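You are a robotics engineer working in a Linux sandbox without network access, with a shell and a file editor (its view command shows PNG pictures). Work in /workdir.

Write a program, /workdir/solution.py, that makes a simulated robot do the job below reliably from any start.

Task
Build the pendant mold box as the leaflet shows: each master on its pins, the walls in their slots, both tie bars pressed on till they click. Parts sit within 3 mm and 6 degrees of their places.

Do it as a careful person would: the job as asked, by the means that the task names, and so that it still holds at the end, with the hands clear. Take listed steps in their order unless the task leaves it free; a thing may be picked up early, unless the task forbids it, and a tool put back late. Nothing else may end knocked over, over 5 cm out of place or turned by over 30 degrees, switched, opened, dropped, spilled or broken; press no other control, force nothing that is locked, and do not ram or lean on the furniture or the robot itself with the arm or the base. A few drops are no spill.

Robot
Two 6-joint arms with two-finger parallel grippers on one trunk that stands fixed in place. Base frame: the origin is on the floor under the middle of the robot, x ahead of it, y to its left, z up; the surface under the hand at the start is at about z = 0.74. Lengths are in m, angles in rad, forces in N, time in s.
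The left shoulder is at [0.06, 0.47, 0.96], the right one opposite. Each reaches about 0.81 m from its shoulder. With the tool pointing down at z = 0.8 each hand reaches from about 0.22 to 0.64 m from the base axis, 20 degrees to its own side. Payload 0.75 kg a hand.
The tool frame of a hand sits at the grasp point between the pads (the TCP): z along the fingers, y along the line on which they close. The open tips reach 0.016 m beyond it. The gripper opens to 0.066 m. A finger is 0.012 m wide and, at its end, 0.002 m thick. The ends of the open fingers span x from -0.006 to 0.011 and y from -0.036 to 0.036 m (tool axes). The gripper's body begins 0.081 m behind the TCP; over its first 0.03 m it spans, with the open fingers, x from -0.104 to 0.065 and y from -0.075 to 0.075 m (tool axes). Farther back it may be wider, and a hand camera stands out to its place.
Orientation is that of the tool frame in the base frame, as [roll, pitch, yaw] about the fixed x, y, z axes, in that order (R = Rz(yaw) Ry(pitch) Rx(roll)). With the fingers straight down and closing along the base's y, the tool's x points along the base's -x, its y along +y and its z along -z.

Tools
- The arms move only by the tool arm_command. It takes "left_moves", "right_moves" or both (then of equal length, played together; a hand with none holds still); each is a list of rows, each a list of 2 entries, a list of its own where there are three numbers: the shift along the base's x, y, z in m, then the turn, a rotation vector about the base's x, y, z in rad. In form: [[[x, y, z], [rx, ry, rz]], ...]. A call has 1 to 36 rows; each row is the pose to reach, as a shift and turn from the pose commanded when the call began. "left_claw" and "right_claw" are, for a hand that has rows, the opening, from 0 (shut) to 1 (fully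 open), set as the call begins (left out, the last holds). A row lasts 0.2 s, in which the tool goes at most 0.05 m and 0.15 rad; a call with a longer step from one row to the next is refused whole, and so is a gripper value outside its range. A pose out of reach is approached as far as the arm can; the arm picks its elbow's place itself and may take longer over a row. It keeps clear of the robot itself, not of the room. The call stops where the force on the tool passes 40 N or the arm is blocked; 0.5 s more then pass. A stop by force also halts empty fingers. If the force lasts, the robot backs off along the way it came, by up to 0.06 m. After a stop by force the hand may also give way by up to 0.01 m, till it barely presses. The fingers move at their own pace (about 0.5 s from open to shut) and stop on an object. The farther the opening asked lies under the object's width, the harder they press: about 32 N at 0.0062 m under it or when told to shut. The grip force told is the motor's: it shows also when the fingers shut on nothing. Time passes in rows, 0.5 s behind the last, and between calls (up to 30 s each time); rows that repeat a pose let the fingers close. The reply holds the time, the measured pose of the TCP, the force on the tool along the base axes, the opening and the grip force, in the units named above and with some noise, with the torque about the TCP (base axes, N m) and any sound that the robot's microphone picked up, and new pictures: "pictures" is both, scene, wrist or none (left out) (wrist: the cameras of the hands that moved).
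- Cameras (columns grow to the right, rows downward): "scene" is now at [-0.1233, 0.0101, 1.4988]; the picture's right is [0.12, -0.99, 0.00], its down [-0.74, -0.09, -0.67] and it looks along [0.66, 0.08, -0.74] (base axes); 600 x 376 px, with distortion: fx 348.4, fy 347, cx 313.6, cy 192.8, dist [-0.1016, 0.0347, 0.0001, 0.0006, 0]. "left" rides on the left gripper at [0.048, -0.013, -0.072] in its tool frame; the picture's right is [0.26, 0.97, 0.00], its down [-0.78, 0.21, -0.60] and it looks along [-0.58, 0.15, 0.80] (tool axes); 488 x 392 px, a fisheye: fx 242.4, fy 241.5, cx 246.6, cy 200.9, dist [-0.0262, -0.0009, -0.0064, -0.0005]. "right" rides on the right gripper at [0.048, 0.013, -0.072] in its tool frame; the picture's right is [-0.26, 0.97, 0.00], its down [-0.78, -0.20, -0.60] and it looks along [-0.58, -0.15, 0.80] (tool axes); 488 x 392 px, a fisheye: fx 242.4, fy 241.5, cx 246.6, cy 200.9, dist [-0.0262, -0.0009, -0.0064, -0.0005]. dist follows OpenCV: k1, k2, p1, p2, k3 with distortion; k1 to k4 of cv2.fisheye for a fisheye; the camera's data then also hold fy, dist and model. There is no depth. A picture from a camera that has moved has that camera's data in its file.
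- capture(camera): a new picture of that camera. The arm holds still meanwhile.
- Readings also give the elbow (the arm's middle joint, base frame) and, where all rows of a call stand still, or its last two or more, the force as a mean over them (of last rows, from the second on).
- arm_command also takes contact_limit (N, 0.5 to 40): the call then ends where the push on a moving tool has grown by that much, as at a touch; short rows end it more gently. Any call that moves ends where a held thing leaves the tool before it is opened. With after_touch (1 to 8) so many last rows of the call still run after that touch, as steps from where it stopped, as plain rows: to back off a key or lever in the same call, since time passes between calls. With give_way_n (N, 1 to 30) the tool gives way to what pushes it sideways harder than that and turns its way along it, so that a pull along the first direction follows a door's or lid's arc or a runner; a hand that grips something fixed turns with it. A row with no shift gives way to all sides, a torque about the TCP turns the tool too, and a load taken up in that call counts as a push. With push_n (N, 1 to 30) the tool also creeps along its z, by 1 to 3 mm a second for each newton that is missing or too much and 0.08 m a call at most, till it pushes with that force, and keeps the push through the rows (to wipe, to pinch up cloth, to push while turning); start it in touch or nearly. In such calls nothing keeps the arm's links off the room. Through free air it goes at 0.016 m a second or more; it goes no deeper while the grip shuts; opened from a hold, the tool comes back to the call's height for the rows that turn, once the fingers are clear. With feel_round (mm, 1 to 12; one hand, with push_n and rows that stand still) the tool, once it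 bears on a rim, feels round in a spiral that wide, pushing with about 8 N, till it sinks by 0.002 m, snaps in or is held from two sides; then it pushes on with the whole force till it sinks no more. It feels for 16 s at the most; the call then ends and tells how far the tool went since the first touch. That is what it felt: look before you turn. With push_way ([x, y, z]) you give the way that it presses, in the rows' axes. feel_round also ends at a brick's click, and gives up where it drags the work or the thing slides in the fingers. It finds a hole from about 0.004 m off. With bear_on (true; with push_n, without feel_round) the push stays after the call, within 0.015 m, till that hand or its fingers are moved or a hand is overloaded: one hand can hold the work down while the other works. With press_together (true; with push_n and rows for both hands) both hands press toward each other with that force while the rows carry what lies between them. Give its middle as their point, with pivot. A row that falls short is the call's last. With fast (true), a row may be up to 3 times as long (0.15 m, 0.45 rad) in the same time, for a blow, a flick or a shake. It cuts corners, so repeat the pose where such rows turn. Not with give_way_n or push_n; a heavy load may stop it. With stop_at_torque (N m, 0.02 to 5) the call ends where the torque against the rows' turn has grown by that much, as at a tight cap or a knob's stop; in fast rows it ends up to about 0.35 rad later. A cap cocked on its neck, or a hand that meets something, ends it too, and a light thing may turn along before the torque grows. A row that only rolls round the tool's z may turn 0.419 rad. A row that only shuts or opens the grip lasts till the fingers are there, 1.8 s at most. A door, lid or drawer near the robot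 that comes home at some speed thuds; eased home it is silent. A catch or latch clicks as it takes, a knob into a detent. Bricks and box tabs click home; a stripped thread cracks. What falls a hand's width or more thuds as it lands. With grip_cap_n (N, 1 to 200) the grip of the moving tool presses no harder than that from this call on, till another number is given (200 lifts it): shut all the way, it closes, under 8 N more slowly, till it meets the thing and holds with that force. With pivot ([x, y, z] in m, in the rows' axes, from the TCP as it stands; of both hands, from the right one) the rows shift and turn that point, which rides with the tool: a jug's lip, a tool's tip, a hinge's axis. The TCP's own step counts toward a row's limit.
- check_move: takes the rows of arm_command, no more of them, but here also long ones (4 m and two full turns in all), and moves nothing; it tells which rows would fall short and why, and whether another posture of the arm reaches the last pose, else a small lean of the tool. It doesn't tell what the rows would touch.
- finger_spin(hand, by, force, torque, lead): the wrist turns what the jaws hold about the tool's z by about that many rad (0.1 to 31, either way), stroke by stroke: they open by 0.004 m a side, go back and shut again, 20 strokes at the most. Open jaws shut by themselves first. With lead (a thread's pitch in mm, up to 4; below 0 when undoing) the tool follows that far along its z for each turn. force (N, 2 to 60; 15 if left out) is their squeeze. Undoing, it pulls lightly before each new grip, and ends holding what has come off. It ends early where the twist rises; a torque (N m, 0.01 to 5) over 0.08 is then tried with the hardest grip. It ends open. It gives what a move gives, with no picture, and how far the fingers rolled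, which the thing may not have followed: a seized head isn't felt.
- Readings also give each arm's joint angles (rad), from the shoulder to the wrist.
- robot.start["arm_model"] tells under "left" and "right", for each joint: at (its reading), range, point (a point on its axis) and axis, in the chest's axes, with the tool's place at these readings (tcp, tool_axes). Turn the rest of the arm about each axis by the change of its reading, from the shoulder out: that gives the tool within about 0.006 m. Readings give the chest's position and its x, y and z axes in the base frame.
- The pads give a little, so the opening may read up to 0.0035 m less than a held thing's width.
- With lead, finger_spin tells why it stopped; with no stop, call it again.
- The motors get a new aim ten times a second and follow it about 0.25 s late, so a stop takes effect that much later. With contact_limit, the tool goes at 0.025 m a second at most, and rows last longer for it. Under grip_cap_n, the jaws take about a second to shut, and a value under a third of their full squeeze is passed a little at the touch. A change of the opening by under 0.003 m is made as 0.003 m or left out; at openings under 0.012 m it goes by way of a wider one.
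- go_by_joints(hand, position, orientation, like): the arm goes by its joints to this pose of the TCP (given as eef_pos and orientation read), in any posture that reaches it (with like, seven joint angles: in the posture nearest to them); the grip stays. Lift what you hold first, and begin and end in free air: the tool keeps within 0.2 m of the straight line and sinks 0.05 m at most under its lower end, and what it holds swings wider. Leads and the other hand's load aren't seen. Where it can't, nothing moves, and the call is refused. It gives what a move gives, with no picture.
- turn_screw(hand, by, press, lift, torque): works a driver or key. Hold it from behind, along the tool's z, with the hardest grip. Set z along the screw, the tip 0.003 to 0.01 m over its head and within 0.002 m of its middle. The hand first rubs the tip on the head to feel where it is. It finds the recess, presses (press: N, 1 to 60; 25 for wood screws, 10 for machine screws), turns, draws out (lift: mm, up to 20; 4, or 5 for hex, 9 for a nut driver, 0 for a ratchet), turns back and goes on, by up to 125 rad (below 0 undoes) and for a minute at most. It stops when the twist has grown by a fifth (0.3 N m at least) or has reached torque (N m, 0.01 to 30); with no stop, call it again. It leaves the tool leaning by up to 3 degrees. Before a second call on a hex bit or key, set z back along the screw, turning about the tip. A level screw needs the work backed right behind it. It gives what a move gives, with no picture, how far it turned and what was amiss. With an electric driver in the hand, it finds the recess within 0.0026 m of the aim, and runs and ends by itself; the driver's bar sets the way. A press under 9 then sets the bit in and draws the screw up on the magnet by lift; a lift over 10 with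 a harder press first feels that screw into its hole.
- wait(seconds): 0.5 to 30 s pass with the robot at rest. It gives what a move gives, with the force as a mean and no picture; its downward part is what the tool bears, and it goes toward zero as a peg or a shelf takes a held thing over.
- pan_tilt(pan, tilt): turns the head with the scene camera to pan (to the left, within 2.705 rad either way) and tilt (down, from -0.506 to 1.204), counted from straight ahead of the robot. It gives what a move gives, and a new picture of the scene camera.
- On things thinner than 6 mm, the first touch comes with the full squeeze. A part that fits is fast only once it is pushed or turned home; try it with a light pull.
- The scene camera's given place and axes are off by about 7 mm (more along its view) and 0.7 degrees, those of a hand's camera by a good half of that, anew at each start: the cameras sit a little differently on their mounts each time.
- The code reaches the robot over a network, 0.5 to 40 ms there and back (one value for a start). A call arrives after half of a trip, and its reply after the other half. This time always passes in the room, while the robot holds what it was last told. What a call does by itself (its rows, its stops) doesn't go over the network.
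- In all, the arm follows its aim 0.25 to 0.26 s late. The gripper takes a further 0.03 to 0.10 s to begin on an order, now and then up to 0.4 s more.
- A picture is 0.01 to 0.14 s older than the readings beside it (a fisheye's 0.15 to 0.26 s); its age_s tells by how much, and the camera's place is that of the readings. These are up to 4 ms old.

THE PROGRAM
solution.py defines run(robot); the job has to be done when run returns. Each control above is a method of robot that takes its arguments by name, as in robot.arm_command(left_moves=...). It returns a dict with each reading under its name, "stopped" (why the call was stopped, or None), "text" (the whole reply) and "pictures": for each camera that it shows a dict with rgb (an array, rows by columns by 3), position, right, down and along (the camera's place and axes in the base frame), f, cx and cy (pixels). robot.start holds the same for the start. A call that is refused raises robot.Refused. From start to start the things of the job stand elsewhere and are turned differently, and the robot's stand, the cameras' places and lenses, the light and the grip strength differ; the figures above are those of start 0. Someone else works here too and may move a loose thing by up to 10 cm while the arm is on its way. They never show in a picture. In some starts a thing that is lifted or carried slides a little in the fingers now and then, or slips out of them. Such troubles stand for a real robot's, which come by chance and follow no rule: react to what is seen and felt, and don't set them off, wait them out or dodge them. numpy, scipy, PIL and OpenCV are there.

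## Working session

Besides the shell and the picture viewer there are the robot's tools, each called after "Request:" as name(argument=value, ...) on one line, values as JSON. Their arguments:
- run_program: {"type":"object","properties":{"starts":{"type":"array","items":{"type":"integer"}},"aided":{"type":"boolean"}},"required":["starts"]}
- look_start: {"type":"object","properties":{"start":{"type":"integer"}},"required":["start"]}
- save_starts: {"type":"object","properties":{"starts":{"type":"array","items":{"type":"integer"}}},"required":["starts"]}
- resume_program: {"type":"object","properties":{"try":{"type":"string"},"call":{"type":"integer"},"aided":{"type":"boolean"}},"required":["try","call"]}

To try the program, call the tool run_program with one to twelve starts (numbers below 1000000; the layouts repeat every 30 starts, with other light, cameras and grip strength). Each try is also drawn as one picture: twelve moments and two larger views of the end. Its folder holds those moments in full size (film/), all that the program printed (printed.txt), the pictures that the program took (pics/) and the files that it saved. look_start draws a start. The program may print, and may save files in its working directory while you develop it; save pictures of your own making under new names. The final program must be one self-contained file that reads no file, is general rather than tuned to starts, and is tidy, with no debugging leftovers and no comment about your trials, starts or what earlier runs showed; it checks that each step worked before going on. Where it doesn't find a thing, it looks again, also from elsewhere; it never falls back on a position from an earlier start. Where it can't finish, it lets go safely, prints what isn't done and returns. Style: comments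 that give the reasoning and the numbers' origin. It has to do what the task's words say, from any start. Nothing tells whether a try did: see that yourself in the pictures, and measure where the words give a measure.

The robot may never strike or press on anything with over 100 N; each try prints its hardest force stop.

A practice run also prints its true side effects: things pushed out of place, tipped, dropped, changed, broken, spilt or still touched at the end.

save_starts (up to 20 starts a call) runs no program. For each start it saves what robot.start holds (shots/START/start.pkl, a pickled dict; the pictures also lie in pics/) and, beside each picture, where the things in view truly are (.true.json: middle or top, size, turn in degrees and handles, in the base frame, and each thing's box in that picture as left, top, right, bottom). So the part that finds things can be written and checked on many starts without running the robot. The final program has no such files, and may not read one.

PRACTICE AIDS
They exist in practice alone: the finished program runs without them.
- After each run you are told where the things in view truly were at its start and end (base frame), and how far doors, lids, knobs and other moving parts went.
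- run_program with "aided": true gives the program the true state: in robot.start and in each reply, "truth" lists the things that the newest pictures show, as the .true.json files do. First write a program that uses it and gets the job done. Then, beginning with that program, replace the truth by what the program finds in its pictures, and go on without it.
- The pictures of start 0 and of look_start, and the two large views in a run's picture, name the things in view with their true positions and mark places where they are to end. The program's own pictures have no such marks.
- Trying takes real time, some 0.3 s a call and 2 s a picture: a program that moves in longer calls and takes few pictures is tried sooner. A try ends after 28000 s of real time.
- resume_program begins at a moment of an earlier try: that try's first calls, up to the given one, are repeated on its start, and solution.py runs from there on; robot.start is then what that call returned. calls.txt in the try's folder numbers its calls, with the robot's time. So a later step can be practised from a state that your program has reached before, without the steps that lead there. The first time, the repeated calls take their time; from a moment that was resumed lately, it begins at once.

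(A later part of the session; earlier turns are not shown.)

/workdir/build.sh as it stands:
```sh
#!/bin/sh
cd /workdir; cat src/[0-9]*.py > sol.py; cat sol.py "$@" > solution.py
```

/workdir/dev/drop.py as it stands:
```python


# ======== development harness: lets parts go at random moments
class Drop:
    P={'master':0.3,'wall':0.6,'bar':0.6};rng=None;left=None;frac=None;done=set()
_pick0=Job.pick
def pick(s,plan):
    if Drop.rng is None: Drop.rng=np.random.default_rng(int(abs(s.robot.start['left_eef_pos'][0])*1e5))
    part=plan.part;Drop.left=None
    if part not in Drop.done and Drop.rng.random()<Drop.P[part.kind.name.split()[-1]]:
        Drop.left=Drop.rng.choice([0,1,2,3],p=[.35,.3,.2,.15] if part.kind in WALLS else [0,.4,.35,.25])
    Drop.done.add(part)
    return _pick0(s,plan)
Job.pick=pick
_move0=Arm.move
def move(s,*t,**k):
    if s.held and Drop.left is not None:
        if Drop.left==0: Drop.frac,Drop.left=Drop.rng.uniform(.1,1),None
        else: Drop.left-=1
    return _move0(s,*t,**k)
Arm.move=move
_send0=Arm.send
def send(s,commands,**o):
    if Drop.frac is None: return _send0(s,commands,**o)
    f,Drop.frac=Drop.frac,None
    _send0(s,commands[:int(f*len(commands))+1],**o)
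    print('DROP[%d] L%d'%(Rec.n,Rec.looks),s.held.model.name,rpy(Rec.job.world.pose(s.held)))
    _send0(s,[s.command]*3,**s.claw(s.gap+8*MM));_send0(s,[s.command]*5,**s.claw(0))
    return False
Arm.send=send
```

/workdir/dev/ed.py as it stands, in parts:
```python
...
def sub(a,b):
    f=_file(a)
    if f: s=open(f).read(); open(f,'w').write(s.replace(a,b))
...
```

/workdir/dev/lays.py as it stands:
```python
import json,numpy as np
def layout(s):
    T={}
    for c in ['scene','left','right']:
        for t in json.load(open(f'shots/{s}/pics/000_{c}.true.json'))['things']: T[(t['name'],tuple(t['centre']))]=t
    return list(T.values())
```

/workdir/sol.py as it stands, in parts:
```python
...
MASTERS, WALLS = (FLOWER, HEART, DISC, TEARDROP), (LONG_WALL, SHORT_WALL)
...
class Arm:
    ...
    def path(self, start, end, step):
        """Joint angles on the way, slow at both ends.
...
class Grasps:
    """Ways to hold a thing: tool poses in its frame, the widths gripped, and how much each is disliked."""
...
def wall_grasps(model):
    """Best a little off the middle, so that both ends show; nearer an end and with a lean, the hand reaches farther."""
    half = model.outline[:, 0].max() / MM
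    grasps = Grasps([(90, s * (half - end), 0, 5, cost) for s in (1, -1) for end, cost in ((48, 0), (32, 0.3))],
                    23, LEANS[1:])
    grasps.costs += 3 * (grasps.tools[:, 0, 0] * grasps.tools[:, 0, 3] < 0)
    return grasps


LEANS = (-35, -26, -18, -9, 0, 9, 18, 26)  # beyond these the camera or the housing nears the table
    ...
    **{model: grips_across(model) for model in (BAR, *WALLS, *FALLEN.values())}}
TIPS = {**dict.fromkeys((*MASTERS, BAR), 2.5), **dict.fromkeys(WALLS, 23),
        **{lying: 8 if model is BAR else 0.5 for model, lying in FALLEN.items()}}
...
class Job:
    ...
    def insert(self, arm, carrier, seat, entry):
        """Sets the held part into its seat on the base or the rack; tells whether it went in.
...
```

```bash
cd /workdir && cat src/6_job.py
```

```text
# ---------------------------------------------------------------- the job

# Wrist views of the table for the left hand, mirrored for the right: x, y, z, heading and pitch in degrees.
# The first two take in all that the hands reach; the others look past the fingers and behind things.
LOOKOUTS = ((0.29, 0.17, 0.98, 0, 0), (0.46, 0.19, 0.98, 0, -10), (0.36, 0.06, 0.96, -40, 0),
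            (0.5, 0.3, 0.97, 15, -10), (0.24, 0.33, 0.98, -50, 0), (0.24, 0.05, 0.98, -60, 0))
EMPTY = 0.7 * MM  # shut on nothing the fingers read 0, on a wall at least 1.5 mm


def entry_height(model):
    """How far above its place a part first meets the pins, posts or pegs."""
    return PIN_TOP if model in MASTERS else POST_TOP if model in WALLS else PEG_TOP - 45 * MM


class Job:
    def __init__(self, robot):
        self.robot, self.world, self.planner = robot, Map(robot), None
        self.arms = (self.world.left, self.world.right)
        self.drags = 0
        self.latched = set()  # bars that have clicked
        self.shaken = False  # whether the last step broke off

    def other(self, arm):
        return self.arms[arm is self.world.left]

    def todo(self):
        """The places that are still empty."""
        return [k for k, (_, place) in enumerate(PLACES)
                if all(norm((part.seat - place)[:3, 3]) > MM for part in self.world.load(self.world.base))]

    def wanted(self):
        return [thing for thing in self.world.missing() if thing is not self.world.leaflet]

    def unlatched(self):
        return [part for part in self.world.load(self.world.base) if part.model is BAR and part not in self.latched]

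    # ------------------------------------------------------------ getting about and looking

    def park(self, arm):
        """Out of the other hand's way and of the head's view."""
        target = hand_pose(0.3, np.sign(SHOULDER[arm.name][1]) * 0.44, 1.04, 0)
        if arm.miss(target) > 0.04:
            arm.move(*self.route(arm, target), within=0.03)

    def route(self, arm, target):
        return self.planner.route(arm, target) if self.planner else [target]

    def travel(self, arm, target, **options):
        self.park(self.other(arm))
        arm.move(*self.route(arm, target), **options)

    def survey(self):
        """Looks over the table till every thing has been found."""
        world = self.world
        if any(thing.model.hue is None for thing in world.missing()):
            for arm in self.arms:
                self.park(arm)
            for pan in (0, 0.25, -0.25):
                self.robot.pan_tilt(pan=pan, tilt=0.87)
                world.look(world.head, 0)
                if all(thing.model.hue is not None for thing in world.missing()):
                    break
        for first in range(0, len(LOOKOUTS), 2):
            for arm, side in zip(self.arms, (1, -1)):
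                for x, y, z, heading, pitch in LOOKOUTS[first:first + 2]:
                    if not self.wanted() and (first or self.planner):
                        return
                    self.travel(arm, hand_pose(x, side * y, z, side * heading * DEG, pitch * DEG), within=0.03,
                                **({} if arm.held else arm.claw(OPENING)))
                    world.look(arm, 0.45)

    def hunt(self, thing):
        """Looks from several sides at where a thing went missing; a part found askew has to show in a second picture."""
        for _ in range(6):
            arm, tool = self.planner.viewpoint(thing.spot)
            self.travel(arm, tool, within=0.03, **({} if arm.held else arm.claw(OPENING)))
            view = self.world.look(arm, 0.45)
            if thing in view.seen:
                break
            if not thing.known and thing.kind.hue is not None:
                self.world.find_stray(view, thing)

    def see(self, arm, *things):
        """Looks, and insists on these things being in the picture."""
        view = self.world.look(arm)
        for thing in things:
            if thing not in view.seen:
                raise Trouble("the %s was not where it was expected" % thing.model.name)
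        return view

    # ------------------------------------------------------------ taking and setting down

    def grasp(self, plan):
        """Comes down on a thing by sight and shuts the fingers on it."""
        world, arm, part = self.world, plan.arm, plan.part
        planned, whole = world.pose(part), part.carrier or part

        def tool():
            moved = change(planned, world.pose(part))
            if not whole.known or norm(moved[:3]) > 15 * MM or norm(moved[3:]) > 12 * DEG:
                raise Trouble("the %s has been moved" % part.model.name)
            return world.pose(part) @ plan.grasp

        self.travel(arm, arm.above(backed(tool())), **arm.claw(plan.width + 2 * plan.play))
        world.look(arm)
        above = backed(tool())
        arm.failures.append(tool())
        arm.move(above, step=0.02, within=3 * MM)
        self.see(arm, whole)
        seat = self.close_on(plan, tool())
        arm.failures.pop()
        return seat

    def close_on(self, plan, tool):
        """Slides the open fingers onto a thing and shuts them; gives its seat in the hand."""
        arm = plan.arm
        arm.move(tool, step=0.012, within=2 * MM)
        # The pads square the thing up between them; the rest of the hand's miss stays in the grip.
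        seat = from_vector(to_vector(inv(arm.tool()) @ tool) * (1, 0, 1, 0, 1, 0)) @ inv(plan.grasp)
        arm.grip(0)
        if abs(arm.gap + 1.5 * MM - plan.width) > 4 * MM or arm.gap < EMPTY:
            arm.grip(plan.width + 2 * plan.play)
            raise Trouble("the fingers missed the %s" % plan.part.model.name)
        return seat

    def pick(self, plan):
        arm, part = plan.arm, plan.part
        if plan.merit < IMPOSSIBLE:
            raise Trouble("no hand can take the %s" % part.model.name)
        part.seat = self.grasp(plan)
        # Out of a slot or off pins it has to go straight up; off the table it goes back the way the hand came.
        way = [] if part.carrier or part.askew else [backed(arm.tool())]
        arm.leeway = (spread(2.5, [8, 4, 4]) if part.askew else spread(2, [2, 5, 1]) if part.model in MASTERS
                      else spread([1.5, 1.2, 1], [1, 1.5, 0.2]))
        arm.held, part.carrier, part.askew = part, arm, False
        arm.move(*way, arm.above(way[0] if way else arm.tool()), step=0.015, within=0.02)
        self.see(arm, part)

    def hand_over(self, giver, plan, upright):
        """The other hand takes a fallen part the way it is held for building; upright is its seat, seen that way."""
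        world, taker, part = self.world, plan.arm, plan.part
        standing = inv(part.seat) @ upright

        def tool():
            if not world.observe(world.look(taker), part):
                raise Trouble("the %s did not show in the other hand" % part.model.name)
            return world.pose(part) @ plan.grasp

        giver.failures.append(plan.goal)
        self.travel(giver, plan.goal, within=8 * MM)
        self.see(giver, part)
        lying = part.model, part.seat
        part.model, part.seat = part.kind, part.seat @ standing
        try:
            taker.move(*self.route(taker, world.pose(part) @ plan.grasp @ shift(z=-0.09)), **taker.claw(5 * PLAY))
            taker.move(backed(tool()), step=0.015, within=3 * MM)
            part.seat = self.close_on(plan, tool())
        except Trouble:
            part.model, part.seat = lying
            taker.follow([taker.tool() @ shift(z=-0.06)], step=0.012)
            raise
        taker.held, part.carrier, taker.leeway = part, taker, spread(2, [2, 2, 3])
        self.let_go(giver, 2 * PLAY)
        giver.move(backed(giver.tool()), within=0.02)
        self.park(giver)
        self.see(taker, part)

    def let_go(self, arm, play):
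        """Opens just enough to clear the thing, with no strain on it, and lifts off."""
        arm.follow([arm.tool()], force=TOUCH)
        arm.held = None
        arm.grip(arm.gap + 2 * MM + play)
        arm.move(backed(arm.tool()), step=0.012, within=0.02)

    def set_down(self, arm, tool):
        """Puts the held part on the table, with the hand at about this pose."""
        world, part = self.world, arm.held
        self.travel(arm, arm.above(backed(tool)))
        world.look(arm)
        tool = resting(arm, tool)
        arm.failures.append(tool)
        arm.move(backed(tool), shift(z=5 * MM) @ tool, step=0.015)
        arm.failures.pop()
        arm.follow([shift(z=-2 * MM) @ tool], step=0.004, force=TOUCH)
        world.put(arm, part, world.pose(part), 3, 5)
        self.let_go(arm, 2 * PLAY)
        self.see(arm, part)

    def drag(self, plan, poses):
        """Pulls the base along by a post."""
        world, arm = self.world, plan.arm
        self.grasp(plan)
        grasp = inv(poses[0]) @ arm.tool()
        pull = 10 * unit((poses[-1] @ grasp - arm.tool())[:3, 3])  # the base slides under about 11 N
        arm.follow(list(poses[::-2][::-1] @ grasp), step=0.012, force=pull)
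        world.put(arm, world.base, arm.tool() @ inv(plan.grasp), 8, 7)
        self.let_go(arm, 20 * MM)
        arm.move(arm.above(arm.tool()), within=0.02)
        self.see(arm, world.base)

    # ------------------------------------------------------------ putting parts in

    def lower(self, arm, target, off, entry):
        """Lowers the held part step by step till something bears it; tells whether that is its seat.

        Each step aims only a little under where the hand has got to, and what it falls short by is
        made up by force. A command far below would tilt the hand and push the part aside.
        """
        model, push, entered = arm.held.model, 0, False
        while off()[2] > -6 * MM and push < 10:
            height = off()[2]
            step = 8 * MM if 9 * MM < height < entry - 4 * MM else np.clip(height - entry + 3 * MM, 3 * MM, 6 * MM)
            target[2, 3] = arm.tool()[2, 3] - step
            if not arm.follow([target], step=0.003, force=-push * UP):
                raise Trouble("the %s was stopped on its way in" % model.name)
            sunk = height - off()[2]
            trace("down", arm, off(), push * MM)
            if sunk < 0.8 * MM and arm.force[2] > 5:
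                break
            push = max(push + min((step - sunk) / MM, 3) - 0.7, 0)
            if not entered and off()[2] < entry - 4 * MM:
                # From here on the fit guides the part. A wall with one end on a post, though, swings in
                # the fingers under 2 N, which only a picture shows.
                entered = True
                if model in WALLS:
                    self.see(arm, arm.held)
                    if norm(off()[3:5]) > 2 * DEG:
                        return False
                target[:2, 3] = arm.tool()[:2, 3]
        if model not in WALLS:
            self.world.look(arm)
        trace("borne", arm, off(), push * MM)
        return off()[2] < min(0.55 * entry, 7 * MM) and norm(off()[:2]) < 4 * MM and norm(off()[3:]) < 5 * DEG

    def insert(self, arm, carrier, seat, entry):
        """Sets the held part into its seat on the base or the rack; tells whether it went in.

        The arm arrives within about a millimetre, which is just the play of the fits; so a try that
        ends on the rim is taken back and made afresh, and nothing is forced.
        """
        world, part = self.world, arm.held

        def tool_at(height):
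            return shift(*aside, height) @ world.pose(carrier) @ seat @ inv(part.seat)

        def off():
            return change(world.pose(carrier) @ seat, world.pose(part))

        def hover(lift):
            if norm(change(planned, world.pose(carrier))[:3]) > 15 * MM:
                raise Trouble("the %s has been moved" % carrier.model.name)
            if norm(change(gripped, part.seat)[3:]) > 8 * DEG:  # the hand may not have room like that
                raise Trouble("the %s has swung in the fingers" % part.model.name)
            arm.move(tool_at(entry + lift), step=0.015, within=0.4 * lift)
            self.see(arm, part, carrier)
            return arm.miss(tool_at(entry + lift)) < 2 * MM

        planned, gripped, aside = world.pose(carrier), part.seat, np.zeros(2)
        self.travel(arm, arm.above(tool_at(0)))
        self.see(arm, part, carrier)
        hover(12 * MM)
        for attempt in range(6):
            any(hover(4 * MM) for _ in range(3))
            trace("hover", arm, off(), 0)
            before = part.seat
            if self.lower(arm, tool_at(0), off, entry):
                part.carrier, part.seat = carrier, seat
                self.let_go(arm, PLAY)
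                return True
            arm.follow([shift(z=entry + 8 * MM - off()[2]) @ arm.tool()], step=0.006, force=TOUCH)
            self.see(arm, part, carrier)
            # An end that was pushed up has met something, so the next try shuns that end. With no such hint
            # and after repeated misses, the aim goes round by the golden angle, in case the sight is biased.
            lean = (arm.tool() @ part.seat - arm.tool() @ before)[:2, 2]
            if part.model not in MASTERS and norm(lean) > 1 * DEG:
                aside = np.clip(aside + 0.8 * MM * unit(lean), -2 * MM, 2 * MM)
            elif attempt:
                aside = 1.2 * MM * np.array([np.cos(2.4 * attempt), np.sin(2.4 * attempt)])
        arm.failures.append(tool_at(0))
        return False

    def build_in(self, arm, seat):
        world, part = self.world, arm.held
        arm.sounds.clear()
        if not self.insert(arm, world.base, seat, entry_height(part.model)):
            self.put_aside(arm)
            raise Trouble("the %s did not go in" % part.model.name)
        if arm.clicked():
            self.latched.add(part)
        if world.sits(self.see(arm, world.base), part) is False:
            print("does not sit", part.model.name)

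    def latch(self, bar):
        """Presses a bar on with the shut fingertips; a grip on it could lever it off again."""
        world = self.world
        plan = max((self.planner.pressing(arm, bar) for arm in self.arms),
                   key=lambda plan: plan.merit - 3 * norm(plan.arm.tool()[:3, 3] - world.pose(bar)[:3, 3]))
        arm = plan.arm
        if plan.merit < IMPOSSIBLE:
            raise Trouble("no hand reaches the tie bar to press it")

        def tool(height):
            return shift(z=height) @ world.pose(bar) @ plan.grasp

        self.travel(arm, arm.above(tool(0)), **arm.claw(0))
        self.see(arm, world.base)
        arm.move(tool(10 * MM), step=0.015, within=3 * MM)
        self.see(arm, world.base)
        arm.follow([tool(-3 * MM)], step=0.004, force=TOUCH)
        arm.sounds.clear()
        arm.press(30)
        arm.move(tool(20 * MM), step=0.012, within=0.02)
        if not arm.clicked():
            arm.failures.append(tool(8 * MM))
            raise Trouble("the tie bar did not click")
        self.latched.add(bar)

    # ------------------------------------------------------------ deciding what comes next

    def bring_base_near(self):
        plan, poses, in_the_way = self.planner.drag(self.todo(), 2 + self.drags)
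        if plan.merit < IMPOSSIBLE:
            raise Trouble("there is no room to pull the base within reach")
        if not in_the_way:
            self.drags += 1
            return self.drag(plan, poses)
        part, margin = in_the_way[0], prism(rectangle(0.115, 0.095), -PLATE, 0)
        keep_out = [(BASE.solids[0], T) for T in poses[::2]] + [(solid, plan.goal) for solid in BASE.solids + [margin]]
        self.pass_on(self.planner.relay(part, next(T for model, T in PLACES if model is part.model), plan.goal, keep_out))

    def pass_on(self, plan):
        self.pick(plan)
        self.set_down(plan.arm, plan.goal @ plan.grasp)

    def rescue(self, part):
        """Takes up a part that lies askew or on its side; a flat one is laid on the table for a proper grip."""
        plan = best_of(self.planner.salvage(arm, part, self.todo()) for arm in self.arms)
        self.pick(plan)
        if part.model in (*MASTERS, BAR):
            self.put_aside(plan.arm)

    def deliver(self, arm):
        """Goes on with a part that is still in the hand after a setback: to its place, or back for a new grip."""
        world, part, todo = self.world, arm.held, self.todo()
        if part not in world.look(arm).seen:
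            # Either the background misleads, or the part dangles by a corner; bare table tells which.
            tool = self.planner.free_spot(arm)
            arm.move(arm.above(arm.tool(), 0.08), arm.above(tool, 0.08), step=0.015, within=0.02)
            if part not in world.look(arm).seen:
                return self.set_down(arm, tool)
        if part.model is not part.kind:
            giver = self.planner.giver(part, todo)
            plan, upright = self.planner.meeting(giver, self.other(giver), todo) if arm is giver else (None, None)
            if plan and plan.merit > IMPOSSIBLE:
                return self.hand_over(giver, plan, upright)
            return self.set_down(arm, self.planner.free_spot(arm, giver))
        if part.model is PLACES[todo[0]][0] and abs(part.seat[1, 2]) < 4 * DEG:
            seats = [seat for k in todo if PLACES[k][0] is part.model for seat in ways_round(*PLACES[k])]
            merit = self.planner.onward(arm, world.pose(world.base) @ seats @ inv(part.seat), BASE.rest)
            if merit.max() > -0.5:
                return self.build_in(arm, seats[merit.argmax()])
        self.put_aside(arm)

    def put_aside(self, arm):
        """Frees the hand: a wall goes back into the rack, any other part on the table."""
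        world, model = self.world, arm.held.model
        if model not in WALLS:
            return self.set_down(arm, self.planner.free_spot(arm))
        seats = [seat for carrier, slot in world.free_seats(model) if carrier is world.rack
                 for seat in ways_round(model, slot)]
        best = self.planner.onward(arm, world.pose(world.rack) @ seats @ inv(arm.held.seat), TABLE + RACK.height).argmax()
        if not self.insert(arm, world.rack, seats[best], RACK.height - seats[best][2, 3]):
            raise Trouble("the %s did not go back into the rack" % model.name)

    def recover(self):
        """After a setback: finds out what the hands hold, and lifts them clear."""
        reply = self.robot.wait(seconds=2)  # till what may have fallen has come to rest
        for arm in self.arms:
            arm.read(reply)
            lost = arm.held is not None and arm.gap < EMPTY
            if lost:
                self.world.lose(arm.held)
                arm.held = None
            if arm.tool()[2, 3] < raised(arm.tool())[2, 3] - 0.01:
                arm.follow([arm.above(arm.tool())], step=0.012)
            if lost:
                arm.grip(OPENING)
                self.world.look(arm)

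    def step(self):
        world, todo = self.world, self.todo()
        for thing in self.wanted():
            if self.planner and thing.spot is not None and not thing.known:
                self.hunt(thing)
        if self.wanted():
            self.survey()
        if self.wanted():
            raise Trouble("the %s was not found" % self.wanted()[0].model.name)
        planner = self.planner = self.planner or Planner(world)
        for arm in self.arms:
            if arm.held:
                return self.deliver(arm)
        for part in world.loose():
            if part.askew or part.model is not part.kind:
                return self.rescue(part)
        if self.unlatched():
            return self.latch(self.unlatched()[0])
        if planner.overreach(todo)(world.pose(world.base)[None])[0] > 4 * MM * self.drags:
            return self.bring_base_near()
        model = PLACES[todo[0]][0]
        parts = [part for part in world.things if part.model is model and part.carrier is not world.base]
        plans = {k: best_of(planner.direct(arm, part, PLACES[k][1]) for part in parts for arm in self.arms)
                 for k in todo if PLACES[k][0] is model}
        # Of two like places, the harder wall goes first, while there is a choice; of the bars, the easier.
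        k = (min if model in WALLS else max)(plans, key=lambda k: plans[k].merit)
        if plans[k].merit > (IMPOSSIBLE if model in WALLS else 1.5):
            self.pick(plans[k])
            self.build_in(plans[k].arm, plans[k].goal)
        elif model in WALLS or all(planner.placing(arm, parts[0], PLACES[k][1])[0].max() < IMPOSSIBLE for arm in self.arms):
            self.bring_base_near()
        else:
            self.pass_on(best_of(planner.relay(part, PLACES[k][1]) for part in parts))


    def attempt(self, action):
        """Runs an action, after clearing up behind the last one if that failed; gives what went wrong, if anything."""
        try:
            if self.shaken:
                self.recover()
            self.shaken = False
            action()
        except (Trouble, self.robot.Refused) as trouble:
            self.shaken = True
            return trouble

    def left_to_do(self):
        return (["the %s is not in its place" % PLACES[k][0].name for k in self.todo()]
                + ["a tie bar has not clicked"] * len(self.unlatched()))

    def withdraw(self):
        """Sets down what a hand may still hold, and takes both hands well clear."""
        for arm in self.arms:
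            if arm.held:
                self.set_down(arm, self.planner.free_spot(arm))
            self.park(arm)


def run(robot):
    job, trouble, fruitless, least = Job(robot), None, 0, np.inf
    # A part takes up to four steps when all goes well; sixteen without one more part in place are given up.
    while job.left_to_do() and fruitless < 16:
        trouble = job.attempt(job.step) or trouble
        done = len(job.todo()) + len(job.left_to_do())
        fruitless, least = (fruitless + 1) * (done >= least), min(done, least)
    any(job.attempt(job.withdraw) is None for _ in range(3))
    if job.left_to_do():
        print("Not done: %s. The last trouble: %s." % ("; ".join(job.left_to_do()), trouble))
```

```bash
cd /workdir && cat dev/ed.py && cat dev/sum.sh && ls runs | tail -5
```

```text
import glob
def _file(a):
    fs=[f for f in sorted(glob.glob('/workdir/src/[0-9]*.py')) if a in open(f).read()]
    if len(fs)!=1 or open(fs[0]).read().count(a)!=1: print('!! FAILED',len(fs),repr(a[:70])); return None
    return fs[0]
def sub(a,b):
    f=_file(a)
    if f: s=open(f).read(); open(f,'w').write(s.replace(a,b))
def between(a,b,new):
    f=_file(a)
    if f:
        s=open(f).read(); i=s.index(a); j=len(s) if b is None else s.find(b,i)
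        if j<0: print('!! FAILED end',b); return
        open(f,'w').write(s[:i]+new+s[j:])
#!/bin/sh
# compact events of runs
for d in "$@"; do echo "== $d"; grep -vE "^  (L[0-9]|hover|down|borne|press|sits True|sits None)|^(PICK|INSERT|SET_DOWN|LATCH|SURVEY\[0)|^  File|^    |^Traceback|^$|sank and bears|\] stops so far[^/]*$" $d/log.txt | cut -c1-${W:-150}; grep -o "L[0-9]*\[[0-9]*\].*LOST [a-z]* .\{0,20\}" $d/log.txt | sed 's/ .*LOST/ LOST/' | tr '\n' ';'; 
awk '/^INSERT/{if(n)printf "%s%d ",k,n;k=substr($3,1,2);n=0}/^  hover/{n++}END{printf "%s%d\n",k,n}' $d/log.txt; done
021_start27
021_start41
022_start11
022_start16
022_start2
```

```bash
cd /workdir && python - <<'E'
import sys; sys.path.insert(0,'dev')
from ed import *
sub('''    grasps = Grasps([(90, s * (half - end), 0, 5, cost) for s in (1, -1) for end, cost in ((48, 0), (32, 0.3))],
                    23, LEANS[1:])''','''    grasps = Grasps([(90, s * (half - end), 0, 5, cost) for s in (1, -1) for end, cost in ((48, 0), (32, 0.3))],
                    TIPS[model], LEANS[1:])''')
sub('''**dict.fromkeys(WALLS, 23),''','''**dict.fromkeys(WALLS, 18),''')
E
cat >> dev/drop.py <<'E'
class Abort(Exception): pass
Drop.t0=time.time();Drop.tr=[]
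_attempt0=Job.attempt
def attempt(s,action):
    r=_attempt0(s,action)
    if r: Drop.tr.append(str(r))
    if sum('not found' in t for t in Drop.tr)>=2 or time.time()-Drop.t0>1000 or len(Drop.tr)>3 and len(set(Drop.tr[-4:]))==1: raise Abort(str(r))
    return r
Job.attempt=attempt
E
cat dev/t14.py | head -60
```

```text
import sys,pickle,time;sys.path.insert(0,'.');sys.path.insert(0,'dev')
from sol import *
from lays import layout
import json,glob
Arm.calibrate=lambda *a:None
class R: pass
def world(s):
    r=R();r.start=pickle.load(open(f'shots/{s}/start.pkl','rb'));m=Map(r);L=layout(s);used=[]
    for t in m.loose():
        key={'base':'box base'}.get(t.model.name,t.model.name)
        c=[l for l in L if l['name'].endswith(key) and l not in used]
        if not c:
            if t is not m.leaflet: print('no truth',key);continue
            far=max(apply(flat(*l['centre'][:2],0,0),[[0.11 if 'base' in l['name'] else .06,0,0]])[0,0] for l in L if -.23<l['centre'][1]<.23)
            m.put(m.left,t,flat(far+.015,0,TABLE,-np.pi/2),1,1);continue
        l=c[0];used.append(l);yaw=[v for k,v in l.items() if 'turn' in k or 'yaw' in k][0]*DEG+(np.pi/2 if t.model is BAR else 0)
        m.put(m.left,t,flat(*l['centre'][:2],0,yaw)@shift(y=-.0965 if t is m.leaflet else 0),1,1)
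    return m
def sim(s):
    m=world(s);pl=Planner(m);out=[];t0=time.time();todo=list(range(10));over=lambda:pl.overreach(todo)(m.pose(m.base)[None])[0];out.append('over %.0f'%(over()*1000))
    placeof=lambda part:[p for k,p in PLACES if k is part.model][0]
    for d in range(3):
        if over()<=.004*d: break
        for n in range(6):
            plan,poses,struck=pl.drag(todo,2+d)
            if not struck: break
            ko=[(BASE.solids[0],T) for T in poses[::2]]+[(sd,plan.goal) for sd in BASE.solids]+[(prism(rectangle(.115,.095),-PLATE,0),plan.goal)]
            r=pl.relay(struck[0],placeof(struck[0]),plan.goal,ko);out.append('move %s %s %.1f'%(struck[0].model.name[:5],r.arm.name[0],r.merit));m.put(m.left,r.part,r.goal,1,1)
        m.put(m.left,m.base,plan.goal,1,1);out.append('DRAG %s %dcm %.0f° m%.1f over %.0f'%(plan.arm.name[0],len(poses)-1,wrap(yaw_of(plan.goal)-yaw_of(poses[0]))/DEG,plan.merit,over()*1000))
    for k in range(10):
        model=PLACES[k][0]
        for n in range(4):
            parts=[t for t in m.things if t.model is model and t.carrier is not m.base]
            ks=[j for j in todo if PLACES[j][0] is model]
            plan,j=min(((best_of(pl.direct(a,p,PLACES[j][1]) for p in parts for a in pl.arms),j) for j in ks),key=lambda e:e[0].merit)
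            if plan.merit>.3 or model in WALLS: break
            r=best_of(pl.relay(p,PLACES[j][1]) for p in parts);out.append('%s>%.1f'%(r.arm.name[0],r.merit));m.put(m.left,r.part,r.goal,1,1)
        todo.remove(j);out.append('%s/%s %.1f'%(model.name[:2],plan.arm.name[0],plan.merit));plan.part.carrier,plan.part.seat=m.base,plan.goal
    print(s,'%.0fs'%(time.time()-t0),' '.join(out),flush=True)
if __name__=='__main__':
    for s in sys.argv[1:]: sim(int(s))
```

```bash
cd /workdir && ./build.sh dev/rec.py && (timeout 560 python dev/t14.py $(seq 0 14) > /tmp/a.txt 2>&1 & timeout 560 python dev/t14.py $(seq 15 29) > /tmp/b.txt 2>&1; wait); cat /tmp/a.txt /tmp/b.txt | sed -E 's/ (fl|he|di|te)\/[lr] -?[0-9.]+//g' | cut -c1-200
```

```text
0 22s over 18 DRAG l 4cm -4° m1.5 over -27 r>9.7 r>9.8 lo/l 3.8 lo/l 4.0 sh/l 3.7 sh/l 4.0 ti/l 3.3 ti/r 1.8
1 25s over 70 move disc  l 9.9 move teard l 10.0 DRAG l 7cm 16° m0.9 over -17 r>9.3 lo/l 3.7 lo/l 4.0 sh/l 3.6 sh/l 3.9 ti/l 1.2 ti/r 2.0
2 22s over 116 move teard l 8.8 DRAG l 20cm 19° m-0.1 over -11 lo/l 4.0 lo/l 4.0 sh/l 3.9 sh/l 4.0 ti/r 3.1 r>8.1 ti/r 3.4
3 18s over 123 move heart r 9.6 DRAG r 21cm -50° m-0.9 over -0 lo/l 3.9 lo/l 4.0 sh/l 3.3 sh/l 4.0 ti/r 3.5 ti/r 3.3
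4 20s over 80 move tie b l 9.4 DRAG l 11cm -4° m1.0 over -27 r>9.7 r>9.6 lo/l 3.8 lo/l 3.9 sh/l 3.7 sh/l 3.9 ti/l 3.3 r>7.2 ti/l 3.4
5 27s over 102 DRAG l 13cm -32° m-0.5 over -6 r>9.0 lo/l 3.5 lo/l 3.3 sh/l 3.7 sh/l 3.9 r>9.1 ti/l 3.3 r>9.0 ti/l 3.6
6 22s over 23 DRAG l 4cm 7° m1.4 over -24 r>9.7 r>9.7 r>9.4 lo/l 3.8 lo/l 3.8 sh/l 3.9 sh/l 3.7 ti/l 3.4 ti/l 3.3
7 18s over 52 move heart l 9.8 DRAG l 7cm 1° m1.4 over -27 lo/l 3.8 lo/l 3.7 sh/l 3.7 sh/l 4.0 ti/l 1.2 l>5.8 ti/l 3.3
8 25s over 93 move tie b l 9.1 DRAG l 8cm -12° m0.4 over -2 r>9.1 r>8.4 lo/l 3.3 lo/l 3.8 sh/l 3.3 sh/l 4.0 ti/l 2.9 r>9.2 ti/l 3.6
9 14s over -40 r>9.8 lo/l 4.0 lo/l 3.9 sh/l 4.0 sh/l 3.8 r>9.1 ti/l 3.5 r>8.8 ti/l 3.3
10 20s over 42 DRAG l 9cm 11° m0.2 over -2 r>8.0 lo/r 2.7 lo/l 3.7 sh/l 3.7 sh/l 3.8 r>8.8 ti/l 3.4 ti/r 3.3
11 16s over 15 DRAG l 2cm -5° m1.2 over -5 lo/l 3.7 lo/l 3.9 sh/l 3.1 sh/l 3.9 r>9.2 ti/l 3.6 ti/r 3.5
12 13s over -39 r>9.5 lo/l 3.9 lo/l 3.8 sh/l 4.0 sh/l 3.8 r>8.9 ti/l 3.4 r>8.6 ti/l 3.4
13 26s over 56 move disc  l 10.0 DRAG l 7cm 17° m1.1 over -28 r>9.4 lo/l 3.9 lo/l 3.8 sh/l 3.9 sh/l 3.9 r>9.1 ti/l 3.3 r>8.5 ti/l 3.6
14 14s over 21 DRAG l 4cm -6° m1.5 over -27 lo/l 3.9 lo/l 3.7 sh/l 3.7 sh/l 3.7 ti/l 2.2 r>8.0 ti/l 3.2
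15 17s over 53 DRAG l 6cm -12° m1.2 over -22 r>9.6 lo/l 4.0 lo/l 3.9 sh/l 3.7 sh/l 4.0 ti/l 1.5 ti/r 2.1
16 11s over -48 l>7.4 lo/l 4.0 lo/l 3.9 sh/l 4.0 sh/l 3.9 ti/r 3.6 ti/l 3.6
17 17s over 102 DRAG l 9cm -22° m0.1 over 1 r>8.9 lo/l 3.1 lo/l 3.9 sh/l 3.7 sh/l 3.9 ti/l 3.2 ti/r 3.1
18 25s over 83 move disc  r 9.7 DRAG r 12cm -26° m-1.6 over 2 lo/r 1.8 lo/l 4.0 sh/l 3.3 sh/l 4.0 r>8.6 ti/l 2.9 r>8.0 ti/l 3.5
19 23s over 171 move heart r 9.8 move disc  r 9.7 DRAG l 20cm 49° m-0.4 over -26 lo/r 3.4 lo/l 4.0 sh/l 3.7 sh/l 4.0 ti/r 3.6 ti/r 3.3
20 20s over 121 move flowe r 9.8 move disc  l 9.8 DRAG l 14cm 33° m0.4 over -29 lo/l 4.0 lo/l 3.8 sh/l 3.7 sh/l 4.0 ti/r 2.3 ti/r 3.3
21 20s over -44 r>9.8 lo/l 4.0 lo/l 3.9 sh/l 4.0 sh/l 4.0 r>8.9 ti/l 3.4 r>8.9 ti/l 3.4
22 14s over 42 DRAG l 8cm -15° m1.1 over -29 r>9.7 lo/l 3.8 lo/l 3.7 sh/l 3.9 sh/l 3.8 ti/l 2.2 ti/r 2.2
23 17s over 23 DRAG l 2cm 4° m1.1 over -1 lo/l 3.7 lo/l 4.0 sh/l 3.3 sh/l 4.0 r>8.1 ti/l 2.8 ti/r 2.3
24 16s over -4 r>9.8 lo/l 3.9 lo/l 3.9 sh/l 3.3 sh/l 3.8 r>8.5 ti/l 3.1 r>7.9 ti/l 3.4
25 25s over 77 DRAG l 6cm -9° m-1.1 over 5 move flowe r 9.7 DRAG r 3cm -7° m1.2 over -16 lo/l 3.7 lo/l 4.0 sh/l 3.6 sh/l 4.0 r>8.9 ti/r 3.4 r>8.0 ti/l 3.5
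26 27s over 1 DRAG l 2cm 0° m1.6 over -18 r>9.5 lo/l 3.9 lo/l 3.6 sh/l 3.7 sh/l 3.7 r>9.3 ti/l 3.0 r>9.2 ti/l 3.6
27 15s over 4 DRAG l 3cm 0° m1.6 over -25 r>9.3 lo/l 3.9 lo/l 3.9 sh/l 3.7 sh/l 3.7 ti/r 2.7 ti/l 2.5
28 12s over 32 DRAG l 4cm 9° m0.6 over -2 r>9.4 lo/l 3.4 lo/l 3.6 sh/l 3.3 sh/l 4.0 ti/l 2.6 ti/l 3.6
29 21s over -11 r>9.2 r>9.5 lo/l 3.6 lo/l 3.9 sh/l 3.6 sh/l 4.0 r>8.3 ti/l 3.1 ti/r 3.1
```

```bash
cd /workdir && ./build.sh dev/rec.py dev/drop.py
```

```text
(no output)
```

Request:
run_program(starts=[2,11,16,9])

```text
start 2: the program ran to its end; ended at 1065 s after 468 calls; force stops 0; side effects: mb left is still touched; picture: runs/023_start2/film.png
truly, at the start (base frame, m): mold box base middle [0.56, 0.074, 0.776], turned 124.0 degrees; heart master middle [0.316, -0.055, 0.746], turned -86.0 degrees; flower master middle [0.292, -0.256, 0.746], turned -107.0 degrees; teardrop master middle [0.343, 0.142, 0.746], turned -54.0 degrees; disc master middle [0.582, -0.093, 0.746], turned 144.0 degrees; long mold wall middle [0.462, 0.291, 0.77], turned -73.0 degrees; short mold wall middle [0.51, 0.305, 0.77], turned -73.0 degrees; long mold wall middle [0.558, 0.32, 0.77], turned -73.0 degrees; short mold wall middle [0.606, 0.334, 0.77], turned -73.0 degrees; tie bar middle [0.468, -0.168, 0.747], turned -8.0 degrees; tie bar middle [0.64, -0.209, 0.747], turned 6.0 degrees; wall rack middle [0.534, 0.312, 0.749], turned -73.0 degrees
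truly, at the end (base frame, m): mold box base middle [0.391, 0.102, 0.776], turned 137.0 degrees; heart master middle [0.399, 0.063, 0.762], turned 138.0 degrees; flower master middle [0.351, 0.107, 0.762], turned 137.0 degrees; teardrop master middle [0.431, 0.097, 0.762], turned 137.0 degrees; disc master middle [0.383, 0.142, 0.762], turned 137.0 degrees; long mold wall middle [0.353, 0.062, 0.778], turned 137.0 degrees; short mold wall middle [0.338, 0.151, 0.86], turned 48.0 degrees; long mold wall middle [0.429, 0.142, 0.778], turned 138.0 degrees; short mold wall middle [0.447, 0.051, 0.778], turned 47.0 degrees; tie bar middle [0.468, -0.168, 0.747], turned -8.0 degrees; tie bar middle [0.64, -0.209, 0.747], turned 6.0 degrees; wall rack middle [0.531, 0.312, 0.749], turned -73.0 degrees
-4:]))==1: raise Abort(str(r))
                                                                                                                              ^^^^^^^^^^^^^^^^^^^
<run_path>.Abort: None

END placed 7 latched 0 calls 468 looks 124 real 1030s cpu 212s

start 11: the program ran to its end; ended at 999 s after 464 calls; force stops 0; side effects: none; picture: runs/023_start11/film.png
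truly, at the start (base frame, m): mold box base middle [0.41, 0.018, 0.776], turned 92.0 degrees; heart master middle [0.275, -0.194, 0.746], turned -176.0 degrees; flower master middle [0.269, -0.068, 0.746], turned 177.0 degrees; teardrop master middle [0.532, -0.191, 0.746], turned 58.0 degrees; disc master middle [0.534, -0.079, 0.746], turned 124.0 degrees; long mold wall middle [0.284, 0.181, 0.77], turned -68.0 degrees; short mold wall middle [0.33, 0.2, 0.77], turned -68.0 degrees; long mold wall middle [0.376, 0.218, 0.77], turned -68.0 degrees; short mold wall middle [0.423, 0.237, 0.77], turned -68.0 degrees; tie bar middle [0.329, -0.31, 0.747], turned -88.0 degrees; tie bar middle [0.443, -0.172, 0.747], turned -4.0 degrees; wall rack middle [0.353, 0.209, 0.749], turned -68.0 degrees; pendant mold box leaflet middle [0.729, 0.001, 0.873], turned -88.0 degrees
truly, at the end (base frame, m): mold box base middle [0.413, 0.028, 0.776], turned 86.0 degrees; heart master middle [0.388, -0.003, 0.762], turned 86.0 degrees; flower master middle [0.392, 0.062, 0.762], turned -94.0 degrees; teardrop master middle [0.433, -0.007, 0.762], turned -94.0 degrees; disc master middle [0.439, 0.059, 0.762], turned 85.0 degrees; long mold wall middle [0.468, 0.023, 0.778], turned 86.0 degrees; short mold wall middle [0.337, 0.139, 0.752], turned -158.0 degrees; long mold wall middle [0.358, 0.031, 0.778], turned -94.0 degrees; short mold wall middle [0.407, -0.047, 0.778], turned -4.0 degrees; tie bar middle [0.329, -0.31, 0.747], turned -88.0 degrees; wall rack middle [0.347, 0.209, 0.749], turned -68.0 degrees; pendant mold box leaflet middle [0.729, 0.001, 0.873], turned -88.0 degrees
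                                                                                                                         ^^^^^^^^^^^^^^^^^^^
<run_path>.Abort: the fingers missed the fallen short wall

END placed 7 latched 0 calls 464 looks 128 real 1002s cpu 220s

start 16: the program ran to its end; ended at 988 s after 365 calls; force stops 0; side effects: none; picture: runs/023_start16/film.png
truly, at the start (base frame, m): mold box base middle [0.347, 0.072, 0.776], turned 179.0 degrees; heart master middle [0.197, 0.178, 0.746], turned 90.0 degrees; flower master middle [0.383, -0.166, 0.746], turned 161.0 degrees; teardrop master middle [0.232, -0.053, 0.746], turned -110.0 degrees; disc master middle [0.246, -0.167, 0.746], turned 56.0 degrees; long mold wall middle [0.309, 0.238, 0.77], turned -87.0 degrees; short mold wall middle [0.359, 0.241, 0.77], turned -87.0 degrees; long mold wall middle [0.409, 0.243, 0.77], turned -87.0 degrees; short mold wall middle [0.459, 0.246, 0.77], turned -87.0 degrees; tie bar middle [0.493, -0.195, 0.747], turned -149.0 degrees; tie bar middle [0.506, 0.09, 0.747], turned -150.0 degrees; wall rack middle [0.384, 0.242, 0.749], turned -87.0 degrees; pendant mold box leaflet middle [0.71, 0.041, 0.873], turned -85.0 degrees
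truly, at the end (base frame, m): mold box base middle [0.347, 0.072, 0.776], turned 179.0 degrees; heart master middle [0.38, 0.048, 0.762], turned 180.0 degrees; flower master middle [0.313, 0.048, 0.762], turned 180.0 degrees; teardrop master middle [0.38, 0.095, 0.762], turned 180.0 degrees; disc master middle [0.314, 0.097, 0.762], turned 0.0 degrees; long mold wall middle [0.348, 0.127, 0.778], turned 0.0 degrees; short mold wall middle [0.36, 0.241, 0.77], turned -87.0 degrees; long mold wall middle [0.346, 0.017, 0.778], turned -1.0 degrees; short mold wall middle [0.159, 0.065, 0.742], turned 115.0 degrees; tie bar middle [0.493, -0.195, 0.747], turned -149.0 degrees; tie bar middle [0.506, 0.09, 0.747], turned -150.0 degrees; wall rack middle [0.385, 0.242, 0.749], turned -87.0 degrees; pendant mold box leaflet middle [0.71, 0.041, 0.873], turned -85.0 degrees
                                                                                                                             ^^^^^^^^^^^^^^^^^^^
<run_path>.Abort: the fallen short wall has been moved

END placed 6 latched 0 calls 365 looks 107 real 1004s cpu 279s

start 9: the program ran to its end; ended at 994 s after 470 calls; force stops 0; side effects: none; picture: runs/023_start9/film.png
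truly, at the start (base frame, m): mold box base middle [0.387, 0.086, 0.776], turned -166.0 degrees; heart master middle [0.267, -0.055, 0.746], turned -94.0 degrees; flower master middle [0.346, -0.054, 0.745], turned 142.0 degrees; teardrop master middle [0.443, -0.093, 0.746], turned 140.0 degrees; disc master middle [0.341, -0.122, 0.746], turned -146.0 degrees; long mold wall middle [0.33, 0.283, 0.77], turned -62.0 degrees; short mold wall middle [0.374, 0.306, 0.77], turned -62.0 degrees; long mold wall middle [0.418, 0.329, 0.77], turned -62.0 degrees; short mold wall middle [0.463, 0.353, 0.77], turned -62.0 degrees; tie bar middle [0.403, -0.202, 0.747], turned 5.0 degrees; tie bar middle [0.515, -0.146, 0.747], turned 170.0 degrees; wall rack middle [0.396, 0.318, 0.749], turned -62.0 degrees; pendant mold box leaflet middle [0.69, -0.004, 0.873], turned -90.0 degrees
truly, at the end (base frame, m): mold box base middle [0.387, 0.086, 0.776], turned -166.0 degrees; heart master middle [0.424, 0.071, 0.762], turned -166.0 degrees; flower master middle [0.36, 0.054, 0.762], turned -166.0 degrees; teardrop master middle [0.414, 0.116, 0.762], turned -167.0 degrees; disc master middle [0.349, 0.101, 0.762], turned -166.0 degrees; long mold wall middle [0.374, 0.139, 0.778], turned -166.0 degrees; short mold wall middle [0.344, 0.178, 0.742], turned -166.0 degrees; long mold wall middle [0.4, 0.032, 0.778], turned -166.0 degrees; short mold wall middle [0.46, 0.103, 0.778], turned 104.0 degrees; tie bar middle [0.403, -0.202, 0.747], turned 5.0 degrees; tie bar middle [0.515, -0.146, 0.747], turned 170.0 degrees; wall rack middle [0.407, 0.324, 0.749], turned -59.0 degrees; pendant mold box leaflet middle [0.69, -0.004, 0.873], turned -90.0 degrees
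                                                                                                                           ^^^^^^^^^^^^^^^^^^^
<run_path>.Abort: no hand can take the fallen short wall

END placed 7 latched 0 calls 470 looks 131 real 994s cpu 167s
```

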